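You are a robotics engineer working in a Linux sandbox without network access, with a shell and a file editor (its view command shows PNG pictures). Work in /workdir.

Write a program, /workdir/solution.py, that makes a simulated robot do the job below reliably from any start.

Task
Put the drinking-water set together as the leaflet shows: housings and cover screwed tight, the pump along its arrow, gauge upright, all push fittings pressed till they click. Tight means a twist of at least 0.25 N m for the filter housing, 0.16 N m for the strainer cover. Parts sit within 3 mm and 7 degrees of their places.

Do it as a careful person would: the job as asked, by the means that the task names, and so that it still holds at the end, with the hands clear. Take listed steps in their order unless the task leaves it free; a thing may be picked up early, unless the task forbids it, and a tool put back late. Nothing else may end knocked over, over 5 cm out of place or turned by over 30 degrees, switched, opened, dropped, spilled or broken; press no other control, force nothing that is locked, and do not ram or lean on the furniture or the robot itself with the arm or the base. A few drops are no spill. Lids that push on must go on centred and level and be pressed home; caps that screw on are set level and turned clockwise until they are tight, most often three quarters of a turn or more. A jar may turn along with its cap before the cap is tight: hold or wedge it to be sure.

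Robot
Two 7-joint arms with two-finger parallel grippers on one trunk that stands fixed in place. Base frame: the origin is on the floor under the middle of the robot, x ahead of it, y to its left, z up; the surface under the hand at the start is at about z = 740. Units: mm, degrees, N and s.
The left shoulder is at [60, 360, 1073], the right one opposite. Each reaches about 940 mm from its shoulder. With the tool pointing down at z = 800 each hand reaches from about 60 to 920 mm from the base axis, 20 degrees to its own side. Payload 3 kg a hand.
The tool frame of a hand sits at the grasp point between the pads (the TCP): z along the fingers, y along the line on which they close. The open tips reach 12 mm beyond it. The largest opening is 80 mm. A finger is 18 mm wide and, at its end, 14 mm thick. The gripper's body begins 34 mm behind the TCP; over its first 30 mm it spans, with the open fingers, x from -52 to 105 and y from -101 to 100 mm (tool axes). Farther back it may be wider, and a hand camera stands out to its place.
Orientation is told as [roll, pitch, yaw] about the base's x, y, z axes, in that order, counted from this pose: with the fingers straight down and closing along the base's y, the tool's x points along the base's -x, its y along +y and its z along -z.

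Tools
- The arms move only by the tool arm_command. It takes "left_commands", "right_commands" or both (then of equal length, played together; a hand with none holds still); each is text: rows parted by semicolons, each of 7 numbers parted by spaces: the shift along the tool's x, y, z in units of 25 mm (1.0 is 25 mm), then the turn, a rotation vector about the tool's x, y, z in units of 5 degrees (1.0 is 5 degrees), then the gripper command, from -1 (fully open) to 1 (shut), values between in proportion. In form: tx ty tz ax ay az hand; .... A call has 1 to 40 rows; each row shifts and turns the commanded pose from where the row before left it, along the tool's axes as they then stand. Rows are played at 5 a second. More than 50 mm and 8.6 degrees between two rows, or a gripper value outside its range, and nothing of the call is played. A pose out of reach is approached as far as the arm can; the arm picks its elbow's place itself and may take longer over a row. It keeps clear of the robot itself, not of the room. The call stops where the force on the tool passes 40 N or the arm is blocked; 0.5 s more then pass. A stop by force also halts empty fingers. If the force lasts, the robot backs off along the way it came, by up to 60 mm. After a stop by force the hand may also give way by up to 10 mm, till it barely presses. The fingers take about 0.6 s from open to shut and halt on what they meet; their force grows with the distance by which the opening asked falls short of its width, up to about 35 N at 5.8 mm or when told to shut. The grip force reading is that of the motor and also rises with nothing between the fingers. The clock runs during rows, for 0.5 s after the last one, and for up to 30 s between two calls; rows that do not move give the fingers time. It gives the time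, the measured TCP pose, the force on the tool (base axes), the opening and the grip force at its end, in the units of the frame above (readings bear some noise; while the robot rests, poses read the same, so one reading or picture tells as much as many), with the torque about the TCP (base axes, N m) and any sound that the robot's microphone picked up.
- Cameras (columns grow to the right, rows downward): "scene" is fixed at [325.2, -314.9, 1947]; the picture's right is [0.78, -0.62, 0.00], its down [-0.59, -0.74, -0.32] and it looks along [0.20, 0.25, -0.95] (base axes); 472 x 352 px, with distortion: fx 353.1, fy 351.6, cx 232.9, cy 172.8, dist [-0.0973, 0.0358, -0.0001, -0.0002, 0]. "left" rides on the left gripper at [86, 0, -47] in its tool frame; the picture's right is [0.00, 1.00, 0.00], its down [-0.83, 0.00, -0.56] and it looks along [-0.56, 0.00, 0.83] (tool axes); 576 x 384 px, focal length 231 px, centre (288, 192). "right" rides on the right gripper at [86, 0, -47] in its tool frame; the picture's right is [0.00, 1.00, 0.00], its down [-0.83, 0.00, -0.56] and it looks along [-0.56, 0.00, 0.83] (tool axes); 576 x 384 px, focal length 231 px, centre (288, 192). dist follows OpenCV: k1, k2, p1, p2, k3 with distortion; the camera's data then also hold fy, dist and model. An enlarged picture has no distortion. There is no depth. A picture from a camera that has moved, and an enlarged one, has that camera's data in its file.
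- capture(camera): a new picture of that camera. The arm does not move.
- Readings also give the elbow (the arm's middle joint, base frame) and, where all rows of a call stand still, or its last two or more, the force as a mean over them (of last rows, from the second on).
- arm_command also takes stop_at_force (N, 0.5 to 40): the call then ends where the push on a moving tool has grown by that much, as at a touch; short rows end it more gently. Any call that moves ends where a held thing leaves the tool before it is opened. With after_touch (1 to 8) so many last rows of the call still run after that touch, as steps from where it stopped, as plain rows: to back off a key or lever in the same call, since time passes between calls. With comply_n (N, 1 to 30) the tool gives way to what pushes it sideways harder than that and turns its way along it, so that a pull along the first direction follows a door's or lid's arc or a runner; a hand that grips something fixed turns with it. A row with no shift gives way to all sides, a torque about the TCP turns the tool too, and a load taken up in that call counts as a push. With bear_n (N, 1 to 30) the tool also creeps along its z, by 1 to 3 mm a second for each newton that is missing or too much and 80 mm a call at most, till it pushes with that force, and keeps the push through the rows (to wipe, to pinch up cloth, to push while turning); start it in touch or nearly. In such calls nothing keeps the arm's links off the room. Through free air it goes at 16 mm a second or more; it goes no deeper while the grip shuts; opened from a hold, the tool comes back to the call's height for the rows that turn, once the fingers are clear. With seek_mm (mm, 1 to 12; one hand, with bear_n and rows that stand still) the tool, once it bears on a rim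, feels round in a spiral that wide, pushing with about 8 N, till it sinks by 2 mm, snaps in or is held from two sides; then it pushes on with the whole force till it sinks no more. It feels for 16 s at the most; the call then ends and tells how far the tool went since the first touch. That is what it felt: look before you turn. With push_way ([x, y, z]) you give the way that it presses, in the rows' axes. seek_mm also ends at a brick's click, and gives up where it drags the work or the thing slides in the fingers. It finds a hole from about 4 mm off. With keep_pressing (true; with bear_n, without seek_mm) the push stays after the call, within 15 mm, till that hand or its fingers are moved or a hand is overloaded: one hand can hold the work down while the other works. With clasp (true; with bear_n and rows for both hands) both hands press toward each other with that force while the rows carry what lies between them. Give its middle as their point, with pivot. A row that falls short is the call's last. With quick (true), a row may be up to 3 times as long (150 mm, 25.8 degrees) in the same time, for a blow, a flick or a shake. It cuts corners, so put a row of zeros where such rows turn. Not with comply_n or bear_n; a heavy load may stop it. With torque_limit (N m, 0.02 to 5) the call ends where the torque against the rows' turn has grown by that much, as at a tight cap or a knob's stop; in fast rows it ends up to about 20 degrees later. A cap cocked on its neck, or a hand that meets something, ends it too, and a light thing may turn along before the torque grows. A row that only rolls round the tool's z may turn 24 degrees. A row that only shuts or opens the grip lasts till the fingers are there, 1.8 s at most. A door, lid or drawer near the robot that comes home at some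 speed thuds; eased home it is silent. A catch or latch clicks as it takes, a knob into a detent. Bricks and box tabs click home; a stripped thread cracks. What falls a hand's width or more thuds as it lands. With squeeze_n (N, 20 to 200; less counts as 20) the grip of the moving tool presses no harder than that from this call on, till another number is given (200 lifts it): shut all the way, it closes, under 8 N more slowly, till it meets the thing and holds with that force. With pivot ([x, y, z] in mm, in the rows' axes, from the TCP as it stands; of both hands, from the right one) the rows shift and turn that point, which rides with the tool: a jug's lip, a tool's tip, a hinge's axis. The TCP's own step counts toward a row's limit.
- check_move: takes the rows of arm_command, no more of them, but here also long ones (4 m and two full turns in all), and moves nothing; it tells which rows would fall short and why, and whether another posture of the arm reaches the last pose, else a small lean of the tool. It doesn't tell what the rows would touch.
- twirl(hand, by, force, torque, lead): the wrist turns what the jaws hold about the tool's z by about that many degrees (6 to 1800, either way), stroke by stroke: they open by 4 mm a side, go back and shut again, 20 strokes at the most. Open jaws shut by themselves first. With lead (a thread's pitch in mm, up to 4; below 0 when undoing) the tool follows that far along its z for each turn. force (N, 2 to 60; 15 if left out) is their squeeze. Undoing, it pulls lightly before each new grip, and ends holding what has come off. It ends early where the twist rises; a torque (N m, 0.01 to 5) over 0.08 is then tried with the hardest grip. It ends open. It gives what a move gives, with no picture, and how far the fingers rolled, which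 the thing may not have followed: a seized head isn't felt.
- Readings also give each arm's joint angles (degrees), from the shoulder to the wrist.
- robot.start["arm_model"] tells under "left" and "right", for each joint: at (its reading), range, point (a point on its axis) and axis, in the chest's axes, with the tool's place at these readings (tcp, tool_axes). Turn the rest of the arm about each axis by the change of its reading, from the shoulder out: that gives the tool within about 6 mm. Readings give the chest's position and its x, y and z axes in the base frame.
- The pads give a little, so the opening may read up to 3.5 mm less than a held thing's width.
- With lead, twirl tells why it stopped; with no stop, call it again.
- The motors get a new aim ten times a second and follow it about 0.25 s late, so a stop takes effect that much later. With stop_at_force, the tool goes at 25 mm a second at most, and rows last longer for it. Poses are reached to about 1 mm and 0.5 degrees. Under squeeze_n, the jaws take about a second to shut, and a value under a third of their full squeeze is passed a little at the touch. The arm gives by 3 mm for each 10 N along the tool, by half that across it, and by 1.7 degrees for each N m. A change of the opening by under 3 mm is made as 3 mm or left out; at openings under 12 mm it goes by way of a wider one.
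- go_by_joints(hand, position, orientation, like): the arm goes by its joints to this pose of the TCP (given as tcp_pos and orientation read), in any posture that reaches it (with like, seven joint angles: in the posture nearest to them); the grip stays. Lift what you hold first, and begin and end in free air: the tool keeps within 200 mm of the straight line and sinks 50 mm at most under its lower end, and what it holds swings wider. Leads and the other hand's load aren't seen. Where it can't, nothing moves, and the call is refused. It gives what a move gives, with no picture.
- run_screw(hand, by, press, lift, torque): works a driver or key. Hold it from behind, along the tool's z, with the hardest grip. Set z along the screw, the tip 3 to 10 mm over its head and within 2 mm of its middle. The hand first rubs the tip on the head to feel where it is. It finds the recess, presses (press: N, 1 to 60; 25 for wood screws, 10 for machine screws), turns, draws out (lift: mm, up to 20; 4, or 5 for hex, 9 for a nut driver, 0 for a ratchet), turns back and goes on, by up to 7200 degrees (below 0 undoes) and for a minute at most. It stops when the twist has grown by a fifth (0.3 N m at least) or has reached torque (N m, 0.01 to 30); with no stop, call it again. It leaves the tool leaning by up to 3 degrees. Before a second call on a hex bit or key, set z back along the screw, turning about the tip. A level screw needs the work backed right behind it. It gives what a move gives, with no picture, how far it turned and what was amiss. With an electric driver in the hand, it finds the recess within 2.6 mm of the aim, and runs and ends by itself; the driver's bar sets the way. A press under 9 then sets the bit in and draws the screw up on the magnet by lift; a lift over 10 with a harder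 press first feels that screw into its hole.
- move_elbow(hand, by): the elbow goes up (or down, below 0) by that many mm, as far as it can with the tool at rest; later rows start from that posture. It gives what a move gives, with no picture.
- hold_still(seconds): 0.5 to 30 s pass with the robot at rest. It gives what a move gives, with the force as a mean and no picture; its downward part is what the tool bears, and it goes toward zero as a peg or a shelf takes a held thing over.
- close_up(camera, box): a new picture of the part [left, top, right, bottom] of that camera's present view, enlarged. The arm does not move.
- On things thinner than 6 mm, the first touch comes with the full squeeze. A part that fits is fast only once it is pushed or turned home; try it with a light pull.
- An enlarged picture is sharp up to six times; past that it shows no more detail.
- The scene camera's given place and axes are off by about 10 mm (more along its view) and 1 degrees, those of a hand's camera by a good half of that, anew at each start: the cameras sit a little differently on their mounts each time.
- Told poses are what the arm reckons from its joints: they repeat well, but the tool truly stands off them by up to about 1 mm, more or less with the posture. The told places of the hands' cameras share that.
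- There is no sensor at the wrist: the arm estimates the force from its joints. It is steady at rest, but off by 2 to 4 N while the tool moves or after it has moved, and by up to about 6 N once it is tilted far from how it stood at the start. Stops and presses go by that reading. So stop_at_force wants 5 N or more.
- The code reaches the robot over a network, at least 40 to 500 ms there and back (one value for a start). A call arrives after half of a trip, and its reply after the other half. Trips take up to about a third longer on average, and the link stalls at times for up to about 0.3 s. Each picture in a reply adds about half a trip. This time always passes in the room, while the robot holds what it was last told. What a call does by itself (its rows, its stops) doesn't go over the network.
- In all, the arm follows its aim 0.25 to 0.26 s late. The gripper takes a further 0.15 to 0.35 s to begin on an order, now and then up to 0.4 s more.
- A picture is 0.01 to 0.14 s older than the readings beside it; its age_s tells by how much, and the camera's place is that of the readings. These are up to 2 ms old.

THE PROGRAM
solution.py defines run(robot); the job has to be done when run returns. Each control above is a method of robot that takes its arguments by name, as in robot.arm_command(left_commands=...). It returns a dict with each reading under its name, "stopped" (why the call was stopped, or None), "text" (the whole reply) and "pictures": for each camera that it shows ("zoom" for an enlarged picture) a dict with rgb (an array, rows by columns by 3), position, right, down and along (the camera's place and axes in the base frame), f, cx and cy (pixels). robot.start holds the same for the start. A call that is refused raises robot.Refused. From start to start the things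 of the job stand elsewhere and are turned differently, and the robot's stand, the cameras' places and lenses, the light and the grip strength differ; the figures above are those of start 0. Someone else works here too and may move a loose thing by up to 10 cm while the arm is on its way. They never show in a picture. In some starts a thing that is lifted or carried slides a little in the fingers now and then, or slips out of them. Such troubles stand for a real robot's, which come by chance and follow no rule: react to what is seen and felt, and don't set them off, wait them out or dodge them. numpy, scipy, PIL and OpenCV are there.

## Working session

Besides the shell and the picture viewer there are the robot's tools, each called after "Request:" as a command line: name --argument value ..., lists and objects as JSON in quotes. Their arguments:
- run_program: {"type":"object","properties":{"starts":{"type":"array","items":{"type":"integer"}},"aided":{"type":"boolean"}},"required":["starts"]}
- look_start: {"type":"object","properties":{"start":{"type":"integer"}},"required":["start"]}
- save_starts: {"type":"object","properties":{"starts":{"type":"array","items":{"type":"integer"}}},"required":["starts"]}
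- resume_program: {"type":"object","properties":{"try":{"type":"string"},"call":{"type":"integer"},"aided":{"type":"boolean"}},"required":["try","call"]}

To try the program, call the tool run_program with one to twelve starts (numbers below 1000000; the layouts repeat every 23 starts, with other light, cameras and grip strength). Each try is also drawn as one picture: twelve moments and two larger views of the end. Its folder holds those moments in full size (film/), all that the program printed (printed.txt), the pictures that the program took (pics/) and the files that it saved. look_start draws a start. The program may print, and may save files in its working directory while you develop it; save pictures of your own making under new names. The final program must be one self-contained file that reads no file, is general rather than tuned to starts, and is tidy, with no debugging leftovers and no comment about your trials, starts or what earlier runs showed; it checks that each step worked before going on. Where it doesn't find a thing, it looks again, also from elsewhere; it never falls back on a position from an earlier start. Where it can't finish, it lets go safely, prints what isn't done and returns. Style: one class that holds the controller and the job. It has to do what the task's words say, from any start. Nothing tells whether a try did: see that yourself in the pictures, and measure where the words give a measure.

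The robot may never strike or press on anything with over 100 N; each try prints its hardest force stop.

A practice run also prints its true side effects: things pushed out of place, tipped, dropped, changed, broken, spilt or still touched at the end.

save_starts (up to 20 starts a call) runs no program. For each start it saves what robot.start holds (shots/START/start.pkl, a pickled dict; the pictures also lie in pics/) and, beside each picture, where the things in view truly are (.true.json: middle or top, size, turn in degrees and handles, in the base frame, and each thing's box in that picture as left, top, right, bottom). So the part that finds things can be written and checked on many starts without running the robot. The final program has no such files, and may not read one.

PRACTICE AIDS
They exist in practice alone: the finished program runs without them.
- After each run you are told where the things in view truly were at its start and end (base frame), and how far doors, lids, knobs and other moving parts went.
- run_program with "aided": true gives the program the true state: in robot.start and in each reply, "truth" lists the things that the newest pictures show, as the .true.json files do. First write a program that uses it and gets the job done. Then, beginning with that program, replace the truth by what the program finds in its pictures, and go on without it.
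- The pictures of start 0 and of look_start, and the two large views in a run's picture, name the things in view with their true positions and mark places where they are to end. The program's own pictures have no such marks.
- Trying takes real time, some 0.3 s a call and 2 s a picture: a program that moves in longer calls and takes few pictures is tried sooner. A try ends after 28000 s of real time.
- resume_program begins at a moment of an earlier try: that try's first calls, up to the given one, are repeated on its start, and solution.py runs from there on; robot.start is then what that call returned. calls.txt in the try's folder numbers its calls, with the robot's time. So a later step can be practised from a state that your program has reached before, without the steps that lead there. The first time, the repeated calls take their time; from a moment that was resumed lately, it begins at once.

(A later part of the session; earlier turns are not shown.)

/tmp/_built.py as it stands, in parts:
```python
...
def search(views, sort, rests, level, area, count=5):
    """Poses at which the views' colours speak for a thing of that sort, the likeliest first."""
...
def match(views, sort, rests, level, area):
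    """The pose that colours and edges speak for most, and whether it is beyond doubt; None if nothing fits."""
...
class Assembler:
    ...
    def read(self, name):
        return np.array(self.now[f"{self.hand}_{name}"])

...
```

Request:
run_program --starts '[2,5,7,12]'

```text
start 2: the program ran to its end; ended at 1540 s after 858 calls; force stops 0; side effects: none; picture: runs/035_start2/film.png
truly, at the start (base frame, mm): seal ring middle [632.0, 368.0, 750.0], turned -84.0 degrees; white cartridge middle [418.0, 268.0, 775.0], turned -25.0 degrees; seal ring middle [721.0, 377.0, 750.0], turned -84.0 degrees; black cartridge middle [513.0, 27.0, 775.0], turned -31.0 degrees; seal ring middle [811.0, 386.0, 750.0], turned -84.0 degrees; orange cartridge middle [547.0, 213.0, 775.0], turned 63.0 degrees; strainer mesh middle [542.0, 97.0, 757.0], turned -147.0 degrees; filter housing middle [819.0, -36.0, 768.0], turned -147.0 degrees; filter housing middle [829.0, -244.0, 768.0], turned 55.0 degrees; filter housing middle [788.0, 212.0, 768.0], turned 46.0 degrees; strainer cover middle [785.0, 67.0, 760.0], turned -3.0 degrees; water pump middle [453.0, -173.0, 765.0], turned -152.0 degrees; link pipe middle [852.0, -377.0, 748.0], turned -113.0 degrees; blue hose tail middle [544.0, -225.0, 749.0], turned -48.0 degrees; link pipe middle [741.0, -389.0, 748.0], turned 137.0 degrees; green hose tail middle [426.0, -305.0, 749.0], turned 40.0 degrees
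truly, at the end (base frame, mm): seal ring middle [712.0, -50.0, 766.0], turned 97.0 degrees; white cartridge middle [712.0, 37.0, 819.0], turned -129.0 degrees; seal ring middle [712.0, 38.0, 766.0], turned -159.0 degrees; black cartridge middle [712.0, -51.0, 819.0], turned -128.0 degrees; seal ring middle [711.0, -138.0, 766.0], turned -127.0 degrees; orange cartridge middle [712.0, -138.0, 819.0], turned -81.0 degrees; strainer mesh middle [626.0, 87.0, 795.0], turned -58.0 degrees; filter housing middle [712.0, 38.0, 821.0], turned -145.0 degrees; filter housing middle [712.0, -50.0, 821.0], turned -63.0 degrees; filter housing middle [712.0, -138.0, 821.0], turned -168.0 degrees; strainer cover middle [625.0, 87.0, 792.0], turned 107.0 degrees; water pump middle [625.0, -50.0, 789.0], turned -90.0 degrees; link pipe middle [625.0, -106.0, 820.0], turned -90.0 degrees; blue hose tail middle [712.0, 102.0, 794.0], turned -15.0 degrees; link pipe middle [625.0, 5.0, 820.0], turned 90.0 degrees; green hose tail middle [712.0, -202.0, 794.0], turned -165.0 degrees
1]
      . arm_command {'squeeze_n': 200} c=808 tcp [ 678.2 -544.3  763.1] F [-0.4 -0.8 -0.5] w 36.9 heard None rolled None STOP None
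    < take True [ 674.3 -515.9  743.4] ax[ 11. -82.  57.] yaw-82 w 36.9
    fit pic90  score 0.49 n236 [-0.3  0.7 -0.3  0.  -1.2  0.1]
    fit pic90  score 0.65 n237 [-3.6  0.6  2.2 -0.  -2.2 -0.1]
    fit pic90 plate score 0.52 n50 [-1.1 -0.6 -0.2 -0.  -0.   0. ]
    < lower True off [-0.1 -0.3 -2.3] F [-1.1 -2.3 -0.2]
      fit pic91  score 0.73 n278 [-0.  -0.1  0.4 -0.  -0.1  0. ]
      fit pic91  score 0.80 n280 [ 0.  -0.   0.  -0.  -0.2 -0.8]
    < is_seated False [-1.  -0.7  1.2]
  < bring False
  > bring t=1484 c=821 gauge right 0>0 mode 147 cost 1.3 last True from [ 623.4 -190.3  772. ] ax[ -0.   0. 100.] yaw170 to [ 624.4 -189.7  774.8] ax[  0.   0. 100.] yaw-0
      fit pic92  score 0.77 n326 [ 1.7  1.6  1.3 -0.   0.  -1.3]
      fit pic92  score 0.78 n326 [-0.1 -0.1  0.2 -0.   0.  -2.8]
      . arm_command {'squeeze_n': 200} c=831 tcp [ 625.1 -188.7  806.3] F [-0.2 -0.5 -0.4] w 37.1 heard None rolled None STOP None
    < take True [ 625.1 -188.9  773.5] ax[ -0.   0. 100.] yaw169 w 37.1
    fit pic93  score 0.68 n267 [-0.3  0.5 -0.4 -0.1 -0.2  0. ]
    fit pic93  score 0.68 n268 [-0.3  0.5 -0.4 -0.2 -0.2  0.1]
    fit pic93 plate score 0.69 n116 [ 0.7 -0.6 -0.6  0.   0.   0. ]
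      . arm_command {'stop_at_force': 7} c=840 tcp [ 625.  -191.   806.3] F [-1.6 -1.  -0.8] w 37.1 heard None rolled None STOP the force on the tool changed by as much as was 
    < lower True off [ 0.2 -1.  -0.2] F [-1.6 -1.  -0.8]
      fit pic94  score 0.80 n325 [ 0.2 -0.5  2.4  0.2 -0.1 -0.1]
      fit pic94  score 0.79 n326 [ 0.   0.1  0.   0.1 -0.  -0.7]
    < is_seated True [ 1.  -1.   2.9]
  < bring True
  > press t=1517 c=844 
    fit pic95 plate score 0.49 n581 [ 0.1  0.2  0.4  0.   0.  -0.1]
    . arm_command {'stop_at_force': 6} c=853 tcp [ 624.3 -189.9  823.7] F [-1.   0.  -1.5] w 0.0 heard None rolled None STOP the force on the tool changed by as much as was 
    . arm_command {'bear_n': 16, 'push_way': [-0.001745328365898309, -0.0, 0.9999984769132878]} c=854 tcp [ 624.7 -189.7  823.3] F [-7.9 -2.5 17.5] w 0.0 heard None rolled None STOP None
    . arm_command {'bear_n': 24, 'push_way': [-0.0034906514152237326, -2.168404344971009e-19, 0.9999939076577905]} c=855 tcp [ 624.3 -190.1  822.4] F [-13.   -4.8  23. ] w 0.0 heard snap rolled None STOP None
  < press True
< mount True
gauge: in place
the set is together
cpu 50 calls 858

start 5: the program ran to its end; ended at 2354 s after 1362 calls; force stops 1, the hardest at 59 N; side effects: none; picture: runs/035_start5/film.png
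truly, at the start (base frame, mm): seal ring middle [567.0, 483.0, 750.0], turned -97.0 degrees; white cartridge middle [473.0, 324.0, 775.0], turned -73.0 degrees; seal ring middle [657.0, 472.0, 750.0], turned -97.0 degrees; black cartridge middle [498.0, 3.0, 775.0], turned -108.0 degrees; seal ring middle [746.0, 461.0, 750.0], turned -97.0 degrees; orange cartridge middle [493.0, 210.0, 775.0], turned -170.0 degrees; strainer mesh middle [848.0, 364.0, 757.0], turned 148.0 degrees; filter housing middle [686.0, -338.0, 768.0], turned -147.0 degrees; filter housing middle [752.0, -422.0, 768.0], turned -11.0 degrees; filter housing middle [846.0, 428.0, 768.0], turned 6.0 degrees; strainer cover middle [708.0, 305.0, 760.0], turned 28.0 degrees; water pump middle [445.0, -165.0, 765.0], turned 101.0 degrees; link pipe middle [820.0, -55.0, 748.0], turned 89.0 degrees; blue hose tail middle [515.0, -64.0, 749.0], turned 8.0 degrees; link pipe middle [755.0, -202.0, 748.0], turned -88.0 degrees; green hose tail middle [479.0, -440.0, 749.0], turned -6.0 degrees
truly, at the end (base frame, mm): seal ring middle [567.0, 483.0, 750.0], turned -96.0 degrees; white cartridge middle [712.0, 137.0, 819.0], turned -73.0 degrees; seal ring middle [711.0, 137.0, 766.0], turned -147.0 degrees; black cartridge middle [712.0, 51.0, 819.0], turned -100.0 degrees; seal ring middle [746.0, 459.0, 750.0], turned -97.0 degrees; orange cartridge middle [713.0, -38.0, 819.0], turned 61.0 degrees; strainer mesh middle [625.0, 188.0, 795.0], turned -96.0 degrees; filter housing middle [712.0, -38.0, 821.0], turned -75.0 degrees; filter housing middle [712.0, 50.0, 821.0], turned -142.0 degrees; filter housing middle [712.0, 138.0, 821.0], turned 66.0 degrees; strainer cover middle [625.0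, 187.0, 792.0], turned 29.0 degrees; water pump middle [625.0, 50.0, 789.0], turned -90.0 degrees; link pipe middle [625.0, 105.0, 820.0], turned 90.0 degrees; blue hose tail middle [712.0, 202.0, 794.0], turned -15.0 degrees; link pipe middle [625.0, -6.0, 820.0], turned 90.0 degrees; green hose tail middle [712.0, -102.0, 794.0], turned -166.0 degrees
310 
    fit pic130 plate score 0.68 n82 [-0.6  0.9 -0.4  0.  -0.  -0. ]
    . arm_command {'stop_at_force': 6} c=1318 tcp [ 711.9 -101.   830.7] F [-0.5 -0.5  1.4] w 0.0 heard None rolled None STOP the force on the tool changed by as much as was 
    . arm_command {'bear_n': 16, 'push_way': [0.0069812602979615525, -0.0017452858334771775, 0.9999741076557991]} c=1319 tcp [ 712.6 -100.4  830.4] F [-2.4 -0.6 16.5] w 0.0 heard None rolled None STOP None
    . arm_command {'bear_n': 24, 'push_way': [0.005235963831419581, -0.00698116460057274, 0.99996192328687]} c=1320 tcp [ 711.7 -100.9  829.6] F [-8.6 -3.8 23.5] w 0.0 heard snap rolled None STOP None
  < press True
< mount True
green hose tail: in place
> mount t=2286 c=1321 16 gauge
  > bring t=2286 c=1321 gauge right 18h>18h mode 165 cost 2.7 last True from [ 852.1 -226.3  740.5] ax[  0.  -0. 100.] yaw44 to [625.2 -90.5 773.8] ax[  0.   0. 100.] yaw-0
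      fit pic131  score 0.70 n324 [-1.9  0.9  0.7  0.1 -0.  -2.8]
      fit pic131  score 0.71 n324 [ 0.   0.1  0.2  0.1 -0.  -0.4]
      . arm_command {'squeeze_n': 200} c=1335 tcp [ 849.5 -225.1  775.3] F [0.4 0.1 0.8] w 36.9 heard None rolled None STOP None
    < take True [ 850.2 -225.3  741.4] ax[ -0.  -0. 100.] yaw41 w 36.9
    REFUSED go_by_joints it found no way there; nothing moved
    fit pic132  score 0.73 n262 [-0.3 -0.1  0.3  0.   0.4 -0.2]
    fit pic132  score 0.73 n262 [-0.3 -0.1  0.3  0.1  0.5 -0.5]
    fit pic132 plate score 0.72 n119 [ 0.2  0.4 -0.5  0.  -0.   0. ]
    < lower True off [-0.5 -0.  -0.8] F [-1.5 -0.2  5.4]
      fit pic133  score 0.80 n323 [-0.1 -0.2  2.1  0.1 -0.3  0.2]
      fit pic133  score 0.80 n324 [ 0.1  0.1  0.1  0.1 -0.1  0.1]
    < is_seated True [0.3 0.3 2.8]
  < bring True
  > press t=2329 c=1349 
    fit pic134 plate score 0.63 n312 [0.1 0.4 0.7 0.  0.  0. ]
    . arm_command {'stop_at_force': 6} c=1357 tcp [625.5 -90.  823.6] F [1.  0.7 2.5] w 0.0 heard None rolled None STOP the force on the tool changed by as much as was 
    . arm_command {'bear_n': 16, 'push_way': [-0.001745328365898309, 0.0017453257076118665, 0.9999969538288953]} c=1358 tcp [625.8 -89.7 823.4] F [-3.5 -1.7 14.7] w 0.0 heard None rolled None STOP None
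    . arm_command {'bear_n': 24, 'push_way': [-0.0017453283658983088, 1.0842021724855044e-19, 0.9999984769132877]} c=1359 tcp [625.2 -89.8 822.2] F [-8.8 -5.2 23.5] w 0.0 heard snap rolled None STOP None
  < press True
< mount True
gauge: in place
not done: seal ring, seal ring
cpu 133 calls 1362

start 7: the program ran to its end; ended at 1628 s after 900 calls; force stops 1, the hardest at 64 N; side effects: none; picture: runs/035_start7/film.png
truly, at the start (base frame, mm): seal ring middle [583.0, 380.0, 750.0], turned -86.0 degrees; white cartridge middle [812.0, 218.0, 775.0], turned 4.0 degrees; seal ring middle [673.0, 386.0, 750.0], turned -86.0 degrees; black cartridge middle [408.0, 178.0, 775.0], turned -37.0 degrees; seal ring middle [763.0, 393.0, 750.0], turned -86.0 degrees; orange cartridge middle [493.0, 114.0, 775.0], turned 14.0 degrees; strainer mesh middle [815.0, 163.0, 757.0], turned 46.0 degrees; filter housing middle [915.0, -297.0, 768.0], turned -8.0 degrees; filter housing middle [767.0, -554.0, 768.0], turned -91.0 degrees; filter housing middle [872.0, 422.0, 768.0], turned 113.0 degrees; strainer cover middle [729.0, 209.0, 760.0], turned -118.0 degrees; water pump middle [757.0, -299.0, 765.0], turned -123.0 degrees; link pipe middle [455.0, -374.0, 748.0], turned -135.0 degrees; blue hose tail middle [444.0, -185.0, 749.0], turned 42.0 degrees; link pipe middle [500.0, -68.0, 748.0], turned 81.0 degrees; green hose tail middle [829.0, -446.0, 749.0], turned -102.0 degrees
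truly, at the end (base frame, mm): seal ring middle [712.0, -51.0, 766.0], turned 115.0 degrees; white cartridge middle [712.0, 38.0, 819.0], turned -18.0 degrees; seal ring middle [712.0, 38.0, 766.0], turned -165.0 degrees; black cartridge middle [712.0, -50.0, 819.0], turned 159.0 degrees; seal ring middle [713.0, -138.0, 766.0], turned -128.0 degrees; orange cartridge middle [713.0, -138.0, 819.0], turned -122.0 degrees; strainer mesh middle [625.0, 87.0, 795.0], turned 135.0 degrees; filter housing middle [712.0, -138.0, 821.0], turned -63.0 degrees; filter housing middle [712.0, 38.0, 821.0], turned -138.0 degrees; filter housing middle [712.0, -50.0, 821.0], turned -56.0 degrees; strainer cover middle [625.0, 87.0, 792.0], turned 91.0 degrees; water pump middle [625.0, -50.0, 789.0], turned -90.0 degrees; link pipe middle [625.0, 5.0, 820.0], turned 90.0 degrees; blue hose tail middle [712.0, 102.0, 794.0], turned 16.0 degrees; link pipe middle [625.0, -106.0, 820.0], turned 90.0 degrees; green hose tail middle [712.0, -202.0, 794.0], turned -165.0 degrees
   0.1 -2.8]
      fit pic87  score 0.72 n325 [-0.   0.  -0.1 -0.   0.1 -1.2]
      . arm_command {'squeeze_n': 200} c=852 tcp [ 656.9 -260.1  773.9] F [1.5 0.7 0.8] w 37.1 heard None rolled None STOP None
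    < take True [ 657.1 -260.   741.2] ax[  0.   0. 100.] yaw-69 w 37.1
    fit pic88  score 0.69 n267 [ 0.2 -0.5 -0.4  0.1 -0.3 -0. ]
    fit pic88  score 0.70 n267 [ 0.3 -0.5 -0.4  0.1 -0.2 -0.2]
      . arm_command {'stop_at_force': 7} c=860 tcp [479.9  80.4 774.1] F [-0.8 -0.3  1.3] w 36.7 heard None rolled None STOP the force on the tool changed by as much as was 
    < lower True off [0.4 0.7 1.8] F [-0.8 -0.3  1.3]
  < bring False
  > bring t=1577 c=863 gauge right 0>0 mode 146 cost 0.3 last True from [480.  80. 740.] ax[  0.   0. 100.] yaw-30 to [ 624.8 -190.2  773.8] ax[  0.   0. 100.] yaw-0
      fit pic89  score 0.82 n325 [-0.7  0.   1.2  0.1 -0.   0.5]
      fit pic89  score 0.82 n325 [-0.1 -0.1  0.2  0.   0.  -1.8]
      . arm_command {'squeeze_n': 200} c=874 tcp [479.8  80.1 774.7] F [0.7 0.4 0. ] w 36.7 heard None rolled None STOP None
    < take True [479.3  80.  741.3] ax[  0.  -0. 100.] yaw-29 w 36.7
    fit pic90  score 0.68 n265 [-0.  -0.3 -0.2 -0.1 -0.3 -0. ]
    fit pic90  score 0.56 n267 [ 0.8 -0.2 -0.7 -0.4  1.5  0.2]
    fit pic90 plate score 0.64 n159 [ 0.2 -0.4  0.1 -0.   0.   0. ]
      . arm_command {'stop_at_force': 7} c=883 tcp [ 624.8 -189.4  806.1] F [-0.1  0.1  0.9] w 36.7 heard None rolled None STOP the force on the tool changed by as much as was 
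    < lower True off [-0.   0.6 -1. ] F [-0.1  0.1  0.9]
      fit pic91  score 0.79 n325 [-0.1  0.6  1.6 -0.  -0.  -0.2]
      fit pic91  score 0.79 n324 [-0.  -0.1  0.1 -0.1  0.  -0.7]
    < is_seated True [0.  0.1 2.8]
  < bring True
  > press t=1608 c=887 
    fit pic92 plate score 0.57 n561 [-0.5 -0.7  0.7  0.  -0.  -0.1]
    . arm_command {'stop_at_force': 6} c=895 tcp [ 624.5 -190.2  823.5] F [1.2 0.9 1. ] w 0.0 heard None rolled None STOP the force on the tool changed by as much as was 
    . arm_command {'bear_n': 16, 'push_way': [-0.003490651415223732, -0.0017453177327606357, 0.9999923845803573]} c=896 tcp [ 624.9 -190.5  823.2] F [-4.2 -0.3 15.5] w 0.0 heard None rolled None STOP None
    . arm_command {'bear_n': 24, 'push_way': [0.0034906514152237326, -0.0069812177657347626, 0.9999695385116512]} c=897 tcp [ 624.4 -190.7  822.2] F [-8.5 -0.7 24. ] w 0.0 heard snap rolled None STOP None
  < press True
< mount True
gauge: in place
the set is together
cpu 64 calls 900

start 12: the program ran to its end; ended at 1481 s after 948 calls; force stops 3, the hardest at 59 N; side effects: none; picture: runs/035_start12/film.png
truly, at the start (base frame, mm): seal ring middle [638.0, 411.0, 750.0], turned -99.0 degrees; white cartridge middle [595.0, 205.0, 775.0], turned -51.0 degrees; seal ring middle [727.0, 397.0, 750.0], turned -99.0 degrees; black cartridge middle [469.0, 139.0, 775.0], turned 102.0 degrees; seal ring middle [816.0, 383.0, 750.0], turned -99.0 degrees; orange cartridge middle [454.0, 13.0, 775.0], turned -32.0 degrees; strainer mesh middle [656.0, 301.0, 757.0], turned 11.0 degrees; filter housing middle [827.0, -300.0, 792.0], turned -85.0 degrees; filter housing middle [817.0, -200.0, 768.0], turned 43.0 degrees; filter housing middle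 [816.0, 48.0, 768.0], turned 98.0 degrees; strainer cover middle [509.0, -63.0, 760.0], turned 140.0 degrees; water pump middle [800.0, -468.0, 765.0], turned 175.0 degrees; link pipe middle [461.0, -162.0, 748.0], turned 19.0 degrees; blue hose tail middle [659.0, -440.0, 749.0], turned -172.0 degrees; link pipe middle [709.0, -351.0, 748.0], turned 166.0 degrees; green hose tail middle [703.0, -284.0, 749.0], turned -79.0 degrees
truly, at the end (base frame, mm): seal ring middle [713.0, -50.0, 766.0], turned 113.0 degrees; white cartridge middle [712.0, 37.0, 819.0], turned -73.0 degrees; seal ring middle [711.0, 38.0, 766.0], turned -143.0 degrees; black cartridge middle [713.0, -50.0, 819.0], turned -23.0 degrees; seal ring middle [712.0, -139.0, 766.0], turned -132.0 degrees; orange cartridge middle [713.0, -138.0, 819.0], turned 171.0 degrees; strainer mesh middle [625.0, 87.0, 795.0], turned -11.0 degrees; filter housing middle [712.0, 38.0, 822.0], turned -58.0 degrees; filter housing middle [712.0, -138.0, 821.0], turned -78.0 degrees; filter housing middle [712.0, -50.0, 821.0], turned -70.0 degrees; strainer cover middle [625.0, 87.0, 792.0], turned 91.0 degrees; water pump middle [625.0, -50.0, 789.0], turned -90.0 degrees; link pipe middle [625.0, 5.0, 820.0], turned 90.0 degrees; blue hose tail middle [712.0, 102.0, 794.0], turned -14.0 degrees; link pipe middle [625.0, -106.0, 820.0], turned 90.0 degrees; green hose tail middle [712.0, -202.0, 794.0], turned -166.0 degrees
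p_at_force': 6} c=906 tcp [ 712.2 -204.2  830.5] F [0.2 0.9 3.4] w 0.0 heard None rolled None STOP the force on the tool changed by as much as was 
    . arm_command {'bear_n': 16, 'push_way': [-0.005235963831419579, 0.005235892058122896, 0.9999725846827561]} c=907 tcp [ 712.7 -203.8  830.1] F [-1.9  0.4 16.5] w 0.0 heard None rolled None STOP None
    . arm_command {'bear_n': 24, 'push_way': [-0.005235963831419579, -4.336808689942018e-19, 0.9999862922474267]} c=908 tcp [ 712.7 -204.   829. ] F [-5.2 -0.9 23.8] w 0.0 heard snap rolled None STOP None
  < press True
< mount True
green hose tail: in place
> mount t=1429 c=909 16 gauge
  > bring t=1429 c=909 gauge right 0>0 mode 144 cost 0.6 last True from [ 443.4 -480.8  740.1] ax[  0.   0. 100.] yaw52 to [ 624.2 -190.   773.5] ax[  0.   0. 100.] yaw-0
      fit pic101  score 0.73 n326 [-1.4  2.6  1.  -0.   0.   4.1]
      fit pic101  score 0.73 n326 [ 0.  -0.1  0.2 -0.   0.  -0.7]
      . arm_command {'squeeze_n': 200} c=923 tcp [ 441.8 -479.3  774.4] F [1.5 0.8 0.2] w 37.0 heard None rolled None STOP None
    < take True [ 442.1 -478.3  741.4] ax[  0.   0. 100.] yaw58 w 37.0
    fit pic102  score 0.63 n268 [0.3 1.1 2.4 0.1 0.1 0.2]
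    fit pic102  score 0.64 n268 [0.1 1.1 2.5 0.1 0.2 0.5]
    fit pic102 plate score 0.58 n361 [-0.2  0.   0.8  0.  -0.  -0. ]
      . arm_command {'stop_at_force': 7} c=932 tcp [ 625.5 -190.6  808. ] F [1.9 0.9 3.8] w 36.8 heard None rolled None STOP the force on the tool changed by as much as was 
    < lower True off [ 0.6  0.3 -1.7] F [1.9 0.9 3.8]
      fit pic103  score 0.77 n325 [ 0.  -0.   1.8 -0.1 -0.  -1.1]
      fit pic103  score 0.77 n326 [-0.  -0.1  0.1 -0.  -0.  -0.5]
    < is_seated True [-0.2 -0.1  3.6]
  < bring True
  > press t=1465 c=936 
    fit pic104 plate score 0.49 n545 [-0.1  0.3  0.1  0.   0.  -0.1]
    . arm_command {'stop_at_force': 6} c=943 tcp [ 624.4 -189.4  823.5] F [1.6 1.2 2.9] w 0.0 heard None rolled None STOP the force on the tool changed by as much as was 
    . arm_command {'bear_n': 16, 'push_way': [-0.0017453283658983088, 0.0034906460986589448, 0.9999923845803576]} c=944 tcp [ 624.5 -189.2  823.2] F [-4.1 -0.8 18.1] w 0.0 heard None rolled None STOP None
    . arm_command {'bear_n': 24, 'push_way': [-0.0017453283658983088, 0.0034906460986589448, 0.9999923845803576]} c=945 tcp [ 624.  -189.4  822.3] F [-8.6 -2.4 25.2] w 0.0 heard snap rolled None STOP None
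  < press True
< mount True
gauge: in place
not done: filter housing
cpu 54 calls 948
```

```bash
cd /workdir && cat > dev/an.py <<'EOF'
"""an.py RUN [start..]: anomalies in the traces"""
import sys,glob,re
for d in sorted(glob.glob('/workdir/runs/%s_start*'%sys.argv[1])):
    if len(sys.argv)>2 and d.split('start')[-1] not in sys.argv[2:]: continue
    print('=====',d); L=open(d+'/printed.txt').read().split('\n'); step=''
    for i,l in enumerate(L):
        s=l.strip(); show=False
        if s.startswith('> mount'): step=' '.join(s.split()[4:6])
        if 'STOP' in s and not re.search('STOP (None|the force on the tool changed|the twist at the wrist rose)',s): show=True; s=re.sub(r' heard None| rolled None','',s)
        if re.match(r'(< (take|lower|is_seated|mount|screw|press) False|> (seek|shove|replan|look_round|set_down)|< seek|REFUSED|Trace|  File|\w*Error)',s): show=True
        if s and not re.match(r'[<>.]|fit |match |calib|.*: in place',s) and not l.startswith('    '): show=True
        if 'heard' in s and not re.search('heard (None|snap )',s): show=True
        if show: print('%4d [%s] %s'%(i+1,step,s[:190]))
EOF
python3 dev/an.py 035
```

```text
===== /workdir/runs/035_start12
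  50 [] REFUSED go_by_joints it found no way there; nothing moved
  63 [0 seal] the seal ring has slipped out
  64 [0 seal] > seek t=120 c=69 seal ring
  65 [0 seal] looking for the seal ring
  66 [0 seal] > look_round t=120 c=69 [711.6  38.9 740. ]
  69 [0 seal] < seek False [726.7 398.4 748. ] ax[ -0.  -0. 100.] yaw-0
  77 [0 seal] > replan_held t=150 c=92 grip off [-2.1  0.3  5.3] [ 0.4 -1.3  0.2]
 121 [3 white] . arm_command {} c=168 tcp [593.6 206.5 889.8] F [-0.2  0.3 -1.6] w 23.9 STOP the held thing left the tool; the commanded pose
 122 [3 white] the hand met something
 126 [3 white] > seek t=254 c=178 white cartridge
 127 [3 white] looking for the white cartridge
 128 [3 white] > look_round t=254 c=178 [739.4 229.4 740. ]
 130 [3 white] < seek False [593.3 205.5 740. ] ax[  0.  -0. 100.] yaw3
 131 [3 white] < take False [593.3 205.5 740. ] ax[  0.  -0. 100.] yaw3 w 80.0
 193 [6 filter] . twirl {'by': 200.0, 'force': 30, 'torque': 0.5, 'lead': 3.0} c=319 tcp [711.7  41.3 855.6] F [1.3 1.3 0.5] w 54.6 rolled 63.0 STOP the force on the tool passed its limit at 53 N (
 194 [6 filter] . arm_command {} c=320 tcp [711.8  40.5 858.4] F [4.9 0.4 0.2] w 54.6 STOP the force on the tool passed its limit at 59 N (
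 195 [6 filter] < screw False
 196 [6 filter] < mount False
 314 [12 link] . arm_command {} c=609 tcp [625.3 -50.4 826.9] F [0.5 2.1 1.9] w 36.8 STOP the force on the tool passed its limit at 40 N (
 338 [13 link] REFUSED go_by_joints it found no way there; nothing moved
 339 [13 link] REFUSED go_by_joints it found no way there; nothing moved
 340 [13 link] there is no way for the arm
 345 [13 link] > seek t=1123 c=676 link pipe
 346 [13 link] looking for the link pipe
 347 [13 link] > look_round t=1123 c=676 [483.9 -79.7 740. ]
 349 [13 link] < seek False [479.  -79.8 748.3] ax[100.  -0.   0.] yaw76
 350 [13 link] < take False [479.  -79.8 748.3] ax[100.  -0.   0.] yaw76 w 80.0
 356 [13 link] REFUSED go_by_joints it found no way there; nothing moved
 357 [13 link] REFUSED go_by_joints it found no way there; nothing moved
 358 [13 link] there is no way for the arm
 362 [13 link] > seek t=1158 c=705 link pipe
 363 [13 link] looking for the link pipe
 364 [13 link] > look_round t=1158 c=705 [483.8 -80.4 740. ]
 366 [13 link] < seek False [477.6 -79.2 748.4] ax[100.  -3.   0.] yaw51
 367 [13 link] < take False [477.6 -79.2 748.4] ax[100.  -3.   0.] yaw51 w 80.0
 373 [13 link] REFUSED go_by_joints it found no way there; nothing moved
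 374 [13 link] REFUSED go_by_joints it found no way there; nothing moved
 375 [13 link] there is no way for the arm
 380 [13 link] > seek t=1194 c=735 link pipe
 381 [13 link] looking for the link pipe
 382 [13 link] > look_round t=1194 c=735 [483.9 -80.5 740. ]
 384 [13 link] < seek False [486.5 -80.4 748.4] ax[100.  -0.   0.] yaw85
 385 [13 link] < take False [486.5 -80.4 748.4] ax[100.  -0.   0.] yaw85 w 80.0
 391 [13 link] REFUSED go_by_joints it found no way there; nothing moved
 392 [13 link] REFUSED go_by_joints it found no way there; nothing moved
 393 [13 link] there is no way for the arm
 398 [13 link] > seek t=1230 c=764 link pipe
 399 [13 link] looking for the link pipe
 400 [13 link] > look_round t=1230 c=764 [483.5 -79.9 740. ]
 402 [13 link] < seek False [481.9 -78.8 748.2] ax[100.   0.   0.] yaw89
 403 [13 link] < take False [481.9 -78.8 748.2] ax[100.   0.   0.] yaw89 w 80.0
 407 [13 link] > seek t=1241 c=771 link pipe
 408 [13 link] looking for the link pipe
 409 [13 link] > look_round t=1241 c=771 [481.9 -78.8 740. ]
 411 [13 link] < seek False [388.6 -92.9 748.2] ax[100.   3.   0.] yaw76
 412 [13 link] < take False [388.6 -92.9 748.2] ax[100.   3.   0.] yaw76 w 80.0
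 505 [16 gauge] not done: filter housing
 506 [16 gauge] cpu 54 calls 948
===== /workdir/runs/035_start2
 155 [6 filter] < take False [432.9  -0.5 769.2] ax[-86.  50.   0.] yaw159 w 79.9
 305 [12 link] . arm_command {} c=596 tcp [ 842.3 -372.9  936.8] F [-0.5 -2.1 -2.3] w 0.0 heard thud STOP the held thing left the tool; the commanded pose
 306 [12 link] the hand met something
 312 [12 link] REFUSED go_by_joints it found no way there; nothing moved
 331 [13 link] > seek t=1208 c=647 link pipe
 332 [13 link] looking for the link pipe
 333 [13 link] > look_round t=1208 c=647 [444.1 122.1 740. ]
 336 [13 link] < seek False [ 875.2 -349.2  747.9] ax[-90. -43.  -0.] yaw-18
 337 [13 link] < take False [ 875.2 -349.2  747.9] ax[-90. -43.  -0.] yaw-18 w 79.6
 402 [16 gauge] < take False [ 677.9 -469.3  742.7] ax[ -0.   0. 100.] yaw118 w 58.3
 407 [16 gauge] > seek t=1442 c=793 gauge
 408 [16 gauge] looking for the gauge
 409 [16 gauge] > look_round t=1442 c=793 [ 677.9 -469.3  740. ]
 411 [16 gauge] < seek False [ 675.7 -516.4  742.9] ax[  9. -82.  57.] yaw-84
 412 [16 gauge] < take False [ 675.7 -516.4  742.9] ax[  9. -82.  57.] yaw-84 w 79.9
 425 [16 gauge] < is_seated False [-1.  -0.7  1.2]
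 449 [16 gauge] the set is together
 450 [16 gauge] cpu 50 calls 858
===== /workdir/runs/035_start5
  75 [1 seal] the seal ring has slipped out
  76 [1 seal] > seek t=163 c=88 seal ring
  77 [1 seal] looking for the seal ring
  78 [1 seal] > look_round t=163 c=88 [712.3  48.  740. ]
  81 [1 seal] < seek False [746.6 465.6 748.1] ax[ -0.   0. 100.] yaw4
  89 [1 seal] the seal ring has slipped out
  90 [1 seal] > seek t=195 c=109 seal ring
  91 [1 seal] looking for the seal ring
  92 [1 seal] > look_round t=195 c=109 [713.   49.1 740. ]
  95 [1 seal] < seek False [745.8 465.  748.1] ax[ -0.   0. 100.] yaw0
 215 [1 seal] < mount False
 357 [2 seal] < mount False
 562 [12 link] . arm_command {} c=1125 tcp [625.1  48.2 825.9] F [-1.1  0.1 -0.4] w 76.8 STOP the force on the tool passed its limit at 59 N (
 664 [16 gauge] REFUSED go_by_joints it found no way there; nothing moved
 681 [16 gauge] not done: seal ring, seal ring
 682 [16 gauge] cpu 133 calls 1362
===== /workdir/runs/035_start7
  66 [1 seal] > replan_held t=118 c=66 grip off [ 0.3 -0.3  8.3] [-0.2  0.3 -0.1]
 196 [8 filter] < take False [ 935.7 -344.7  768.4] ax[-40.  92.   1.] yaw113 w 65.5
 279 [11 pump] > replan_held t=1132 c=563 grip off [ 0.8 -0.3  4.8] [-1.4  4.1  2.6]
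 300 [12 link] . arm_command {} c=585 tcp [625.1 -51.3 826.8] F [0.3 1.4 1.2] w 40.6 STOP the force on the tool passed its limit at 64 N (
 324 [13 link] REFUSED go_by_joints it found no way there; nothing moved
 325 [13 link] REFUSED go_by_joints it found no way there; nothing moved
 326 [13 link] there is no way for the arm
 334 [13 link] > replan_held t=1278 c=665 grip off [-10.3   0.3  -2. ] [  0.  -11.5  -0.7]
 336 [13 link] REFUSED go_by_joints it found no way there; nothing moved
 337 [13 link] REFUSED go_by_joints it found no way there; nothing moved
 338 [13 link] there is no way for the arm
 342 [13 link] > seek t=1296 c=678 link pipe
 343 [13 link] looking for the link pipe
 344 [13 link] > look_round t=1296 c=678 [483.8  -0.2 740. ]
 346 [13 link] < seek False [477.1  -2.6 748.2] ax[100.  -0.   0.] yaw-17
 347 [13 link] < take False [477.1  -2.6 748.2] ax[100.  -0.   0.] yaw-17 w 80.0
 353 [13 link] < take False [477.   -2.4 748.6] ax[100.  -0.   0.] yaw-9 w 80.0
 359 [13 link] < take False [477.   -3.2 748. ] ax[100.  -0.   0.] yaw5 w 80.0
 383 [14 blue] < take False [ 428.5 -167.5  748.6] ax[ 66. -75.   0.] yaw-50 w 40.2
 387 [14 blue] > seek t=1415 c=761 blue hose tail
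 388 [14 blue] looking for the blue hose tail
 389 [14 blue] > look_round t=1415 c=761 [ 428.5 -167.5  740. ]
 391 [14 blue] < seek False [ 357.6 -119.2  749. ] ax[ 71. -70.  -0.] yaw135
 392 [14 blue] < take False [ 357.6 -119.2  749. ] ax[ 71. -70.  -0.] yaw135 w 80.0
 437 [16 gauge] < take False [ 656.5 -260.5  741.6] ax[  0.   0. 100.] yaw-66 w 58.5
 471 [16 gauge] the set is together
 472 [16 gauge] cpu 64 calls 900
```

```bash
cd /workdir && cut -c1-210 runs/035_start12/printed.txt | sed -n '52,85p;113,131p;175,197p;296,360p'
```

```text
  fit pic17  score 0.42 n485 [ 0.7 -0.1 -0.6  0.2 -2.9 -0.2]
    . arm_command {'stop_at_force': 7} c=51 tcp [ 396.2 -305.   773.3] F [-0.5  0.4  1.2] w 54.4 heard None rolled None STOP the force on the tool changed by as much as was 
  < lower True off [ 0.4 -0.8  1.1] F [-0.5  0.4  1.2]
< bring False
> mount t=100 c=54 0 seal ring
  > bring t=100 c=54 seal ring left 0>0 mode 0 cost 2.3 last True from [726.5 397.1 747.3] ax[  0.   0. 100.] yaw21 to [711.4  38.  779.2] ax[  0.   0. 100.] yaw-75
      fit pic18  score 0.77 n208 [ 0.5  0.3  0.3  0.  -0.1  0. ]
      . arm_command {'squeeze_n': 200} c=64 tcp [727.5 397.1 753.8] F [-0.3 -1.7  0.6] w 42.2 heard None rolled None STOP None
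    < take True [727.  397.4 747.6] ax[ -0.   0. 100.] yaw21 w 42.0
    fit pic19  score 0.13 n179 [-0.8  0.1 -0.7  0.1  0.2  0. ]
    fit pic19  score 0.27 n157 [-0.9 -0.1  3.8 -0.3 19.  -0. ]
the seal ring has slipped out
    > seek t=120 c=69 seal ring
looking for the seal ring
      > look_round t=120 c=69 [711.6  38.9 740. ]
      match seal ring 0.55 0.62 True [726.7 398.4 748. ] ax[ -0.  -0. 100.] yaw-0
      match seal ring 0.55 0.57 True [729.  411.7 740. ] ax[ -0.  -0. 100.] yaw-0
    < seek False [726.7 398.4 748. ] ax[ -0.  -0. 100.] yaw-0
  < bring False
  > bring t=131 c=75 seal ring left 0>0 mode 0 cost 2.3 last True from [726.7 398.4 748. ] ax[ -0.  -0. 100.] yaw-0 to [711.4  38.  779.2] ax[  0.   0. 100.] yaw-75
      fit pic22  score 0.77 n207 [-0.7 -1.3 -0.5  0.  -0.1 -0. ]
      . arm_command {'squeeze_n': 200} c=87 tcp [725.6 397.1 754.1] F [ 0.8  0.2 -0.2] w 42.2 heard None rolled None STOP None
    < take True [726.  397.1 747.5] ax[ -0.  -0. 100.] yaw-0 w 42.2
    fit pic23  score 0.42 n186 [ 1.1 -0.3  1.8 -0.1 -0.6 -0. ]
    fit pic23  score 0.53 n179 [-1.7 -0.3  4.9 -0.4  1.3 -0.2]
    > replan_held t=150 c=92 grip off [-2.1  0.3  5.3] [ 0.4 -1.3  0.2]
    < replan_held True
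    fit pic24  score 0.51 n181 [-0.3  0.2 -0.2 -0.1  0.2 -0. ]
    fit pic24  score 0.51 n181 [-0.3  0.2 -0.2 -0.1  0.2  0. ]
    fit pic24 plate score 0.49 n280 [-0.3 -1.1  0.5 -0.   0.   0.1]
    < lower True off [ 0.3 -0.3 -3.7] F [-0.6  1.5 -0.1]
      fit pic25  score 0.69 n128 [-0.8  0.9 -0.6 -0.  -0.2  0. ]
    < is_seated True [-1.1 -0.1 -0.1]
  < bring True
  < bring True
< mount True
seal ring: in place
> mount t=224 c=154 3 white cartridge
  > bring t=224 c=154 white cartridge left 0>0 mode 1 cost 0.2 last True from [594.2 205.7 740.3] ax[ -0.  -0. 100.] yaw21 to [711.4  38.  784.2] ax[  0.   0. 100.] yaw105
      fit pic32  score 0.82 n247 [-0.  -0.2 -0.5 -0.3  0.  -0.1]
      . arm_command {'squeeze_n': 20} c=166 tcp [593.9 205.8 794.3] F [ 0.8  0.5 -0.2] w 33.4 heard None rolled None STOP None
    < take True [594.1 205.3 739.8] ax[  0.   1. 100.] yaw21 w 33.2
    . arm_command {} c=168 tcp [593.6 206.5 889.8] F [-0.2  0.3 -1.6] w 23.9 heard None rolled None STOP the held thing left the tool; the commanded pose
the hand met something
  < lower True off [-0.8 -0.5 -2.6] F [-0.9  2.   1. ]
  > bring t=252 c=175 white cartridge left 0>0 mode 1 cost 0.2 last True from [739.4 229.4 737.5] ax[ -0.   0. 100.] yaw110 to [711.4  38.  784.2] ax[  0.   0. 100.] yaw105
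      fit pic33  score 0.02 n247 [-0.3 -0.3  0.   0.   0.   0. ]
      > seek t=254 c=178 white cartridge
looking for the white cartridge
        > look_round t=254 c=178 [739.4 229.4 740. ]
        match white cartridge 0.67 0.62 True [593.3 205.5 740. ] ax[  0.  -0. 100.] yaw3
      < seek False [593.3 205.5 740. ] ax[  0.  -0. 100.] yaw3
    < take False [593.3 205.5 740. ] ax[  0.  -0. 100.] yaw3 w 80.0
  > bring t=354 c=256 filter housing right 20h>20h mode 27 cost 1.4 last True from [ 825.5 -299.3  740.4] ax[  0.  -0. 100.] yaw-7 to [711.4  38.  778.2] ax[  0.   0. 100.] yaw-30
      fit pic45  score 0.44 n516 [-0.5 -0.7 -0.2 -0.  -0.1 -3. ]
      fit pic45  score 0.39 n510 [ 0.  -1.2 -1.5  0.2 -0.   0.1]
      . arm_command {'squeeze_n': 200} c=270 tcp [ 825.3 -300.8  828.4] F [ 1.1  0.9 -0.6] w 55.2 heard None rolled None STOP None
    < take True [ 825.1 -300.   740.2] ax[ -0.  -0. 100.] yaw-10 w 55.2
    fit pic46  score 0.53 n582 [ 0.1  0.7 -0.1  0.4  0.1  0.1]
    fit pic46  score 0.52 n582 [ 0.   0.7 -0.   0.4  0.1  0.2]
    fit pic46 plate score 0.55 n756 [-0.7 -0.9  0.2  0.  -0.   0. ]
    < lower True off [ 0.1  0.1 -0. ] F [1.2 1.6 5.1]
    < is_seated True [-0.7 -0.9  9.2]
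  < bring True
  > screw t=394 c=284 
    fit pic47 plate score 0.68 n405 [ 0.  -0.  -0.4 -0.  -0.  -0. ]
    . twirl {'by': 200.0, 'force': 30, 'torque': 0.5, 'lead': 3.0} c=294 tcp [712.5  37.3 864.5] F [-0.3  1.3  0.2] w 70.8 heard None rolled 200.0 STOP None
    . twirl {'by': 200.0, 'force': 30, 'torque': 0.5, 'lead': 3.0} c=300 tcp [712.8  37.5 862.3] F [-0.6  2.5  1.3] w 70.1 heard None rolled 200.0 STOP None
    . twirl {'by': 200.0, 'force': 30, 'torque': 0.5, 'lead': 3.0} c=303 tcp [712.6  37.3 860.7] F [0.  1.2 1.2] w 70.1 heard None rolled 200.0 STOP None
    . twirl {'by': 200.0, 'force': 30, 'torque': 0.5, 'lead': 3.0} c=307 tcp [713.1  37.1 859.3] F [0.4 1.6 0.5] w 70.8 heard None rolled 200.0 STOP None
    . twirl {'by': 200.0, 'force': 30, 'torque': 0.5, 'lead': 3.0} c=313 tcp [712.5  37.4 857.5] F [-0.2  0.1  0.4] w 71.0 heard None rolled 200.0 STOP None
    . twirl {'by': 200.0, 'force': 30, 'torque': 0.5, 'lead': 3.0} c=319 tcp [711.7  41.3 855.6] F [1.3 1.3 0.5] w 54.6 heard None rolled 63.0 STOP the force on the tool passed its limit at 53 N (
    . arm_command {} c=320 tcp [711.8  40.5 858.4] F [4.9 0.4 0.2] w 54.6 heard None rolled None STOP the force on the tool passed its limit at 59 N (
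  < screw False
< mount False
> mount t=483 c=320 7 filter housing
    fit pic61  score 0.34 n526 [-0.5  0.8  0.7  0.  -4.3 -0.7]
    fit pic61 plate score 0.48 n615 [ 1.4 -0.1  0.9  0.   0.   0. ]
      . arm_command {'stop_at_force': 7} c=594 tcp [625.5 -50.7 811.7] F [-1.2  1.1  0.7] w 73.7 heard None rolled None STOP the force on the tool changed by as much as was 
    < lower True off [-0.4  0.2 -1.4] F [-1.2  1.1  0.7]
      fit pic62  score 0.58 n537 [-0.4  0.4 -1.6  0.   0.4 -0.2]
      fit pic62  score 0.48 n538 [-0.4  0.6 -1.6  0.7  0.6  0.1]
    < is_seated True [0.8 0.3 0.2]
  < bring True
  > press t=1024 c=598 
    fit pic63 plate score 0.55 n395 [ 1.   0.2  1.1 -0.  -0.   0. ]
    . arm_command {'stop_at_force': 6} c=605 tcp [625.9 -49.4 811.3] F [0.5 0.3 2.9] w 0.0 heard None rolled None STOP the force on the tool changed by as much as was 
    . arm_command {'bear_n': 16, 'push_way': [-0.003490651415223732, -0.0, 0.9999939076577904]} c=606 tcp [626.1 -49.3 811.1] F [-2.6 -1.3 16. ] w 0.0 heard None rolled None STOP None
    . arm_command {'bear_n': 24, 'push_way': [-0.0, -0.0017453283658983088, 0.9999984769132877]} c=607 tcp [625.8 -49.8 810.2] F [-7.9 -4.2 24.1] w 0.0 heard snap rolled None STOP None
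  < press True
< mount True
pump: in place
> mount t=1038 c=608 12 link pipe
  > bring t=1038 c=608 link pipe right 50h>40l mode 28 cost 3.9 last True from [ 454.6 -143.5  748.5] ax[ 32. -95.   0.] yaw-66 to [624.5   5.5 804.5] ax[  0.   0. 100.] yaw-0
      . arm_command {} c=609 tcp [625.3 -50.4 826.9] F [0.5 2.1 1.9] w 36.8 heard None rolled None STOP the force on the tool passed its limit at 40 N (
      fit pic64  score 0.72 n356 [ 0.6 -0.6 -0.2 -0.  -0.   0.4]
      . arm_command {'squeeze_n': 200} c=622 tcp [ 464.2 -170.8  757.2] F [ 0.2 -0.5  0.7] w 69.5 heard None rolled None STOP None
    < take True [ 455.  -144.1  748.2] ax[ 32. -95.   0.] yaw-77 w 69.5
    fit pic65  score 0.63 n313 [ 0.5  0.8  0.1 -0.  -0.3 -0. ]
    fit pic65  score 0.63 n313 [ 0.6  0.8  0.1 -0.  -0.6 -0.1]
    fit pic65 plate score 0.75 n218 [-0.1 -0.3  0.8 -0.   0.  -0. ]
    < lower True off [ 0.1  0.1 -3. ] F [2.2 0.4 0.8]
      fit pic66  score 0.64 n263 [ 0.7 -0.1 -0.2 -0.3 -0.3 -0.7]
    < is_seated True [ 0.7 -0.5  1.5]
  < bring True
  > press t=1073 c=636 
    fit pic67 plate score 0.71 n270 [0.4 0.5 0.7 0.  0.  0.1]
    . arm_command {'stop_at_force': 6} c=646 tcp [625.4   6.1 848.6] F [0.  0.7 3.4] w 0.0 heard None rolled None STOP the force on the tool changed by as much as was 
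    . arm_command {'bear_n': 16, 'push_way': [-1.0842021724855044e-19, -0.0017453283658983088, 0.9999984769132877]} c=647 tcp [625.7   6.5 848.3] F [-3.8 -0.7 17.2] w 0.0 heard None rolled None STOP None
    . arm_command {'bear_n': 24, 'push_way': [0.0034906514152237326, 0.003490630148980776, 0.9999878153526975]} c=648 tcp [625.2   6.1 847. ] F [-7.7 -3.2 24. ] w 0.0 heard snap rolled None STOP None
  < press True
< mount True
link pipe: in place
> mount t=1091 c=649 13 link pipe
  > bring t=1091 c=649 link pipe right 34h>56l mode 32 cost 5.1 last True from [ 703.9 -369.3  748.5] ax[23. 97. -0.] yaw-142 to [ 624.4 -105.5  804.5] ax[  0.   0. 100.] yaw-0
      fit pic68  score 0.69 n338 [-0.3 -0.1 -0.   0.2 -0.  -0.2]
      . arm_command {'squeeze_n': 200} c=663 tcp [ 710.4 -341.8  757.2] F [0.5 0.6 2. ] w 69.3 heard None rolled None STOP None
    < take True [ 703.5 -369.3  748.4] ax[24. 97.  0.] yaw95 w 69.3
    REFUSED go_by_joints it found no way there; nothing moved
    REFUSED go_by_joints it found no way there; nothing moved
there is no way for the arm
    . arm_command {'stop_at_force': 7} c=670 tcp [502.5 -79.6 766.2] F [0.4 0.  2.1] w 69.3 heard None rolled None STOP the force on the tool changed by as much as was 
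  < lower True off [0.5 0.4 0.3] F [0.4 0.  2.1]
  > bring t=1122 c=674 link pipe right 16h>40l mode 28 cost 2.5 last True from [483.9 -79.7 743.1] ax[83.  0. 56.] yaw-0 to [ 624.4 -105.5  804.5] ax[  0.   0. 100.] yaw-0
      fit pic69  score 0.28 n320 [-3.5 -0.  -0.2  0.   0.  -0.1]
      > seek t=1123 c=676 link pipe
looking for the link pipe
        > look_round t=1123 c=676 [483.9 -79.7 740. ]
        match link pipe 0.67 0.57 True [479.  -79.8 748.3] ax[100.  -0.   0.] yaw76
      < seek False [479.  -79.8 748.3] ax[100.  -0.   0.] yaw76
    < take False [479.  -79.8 748.3] ax[100.  -0.   0.] yaw76 w 80.0
  < bring False
  > bring t=1129 c=681 link pipe right 34h>56l mode 32 cost 5.1 last True from [479.  -79.8 748.3] ax[100.  -0.   0.] yaw76 to [ 624.4 -105.5  804.5] ax[  0.   0. 100.] yaw-0
      fit pic72  score 0.70 n340 [ 0.8  0.1 -0.1 -0.  -0.1  0.3]
      . arm_command {'squeeze_n': 200} c=692 tcp [508.4 -79.8 757.9] F [-0.3  0.5  0.4] w 69.3 heard None rolled None STOP None
    < take True [479.9 -79.8 748.2] ax[100.   0.   0.] yaw-15 w 69.3
    REFUSED go_by_joints it found no way there; nothing moved
    REFUSED go_by_joints it found no way there; nothing moved
there is no way for the arm
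  < lower True off [ 0.4 -0.4 -0.1] F [ 0.  -2.   6.5]
  > bring t=1157 c=703 link pipe right 16h>40l mode 28 cost 2.5 last True from [483.8 -80.4 742.7] ax[83.  0. 56.] yaw-0 to [ 624.4 -105.5  804.5] ax[  0.   0. 100.] yaw-0
```

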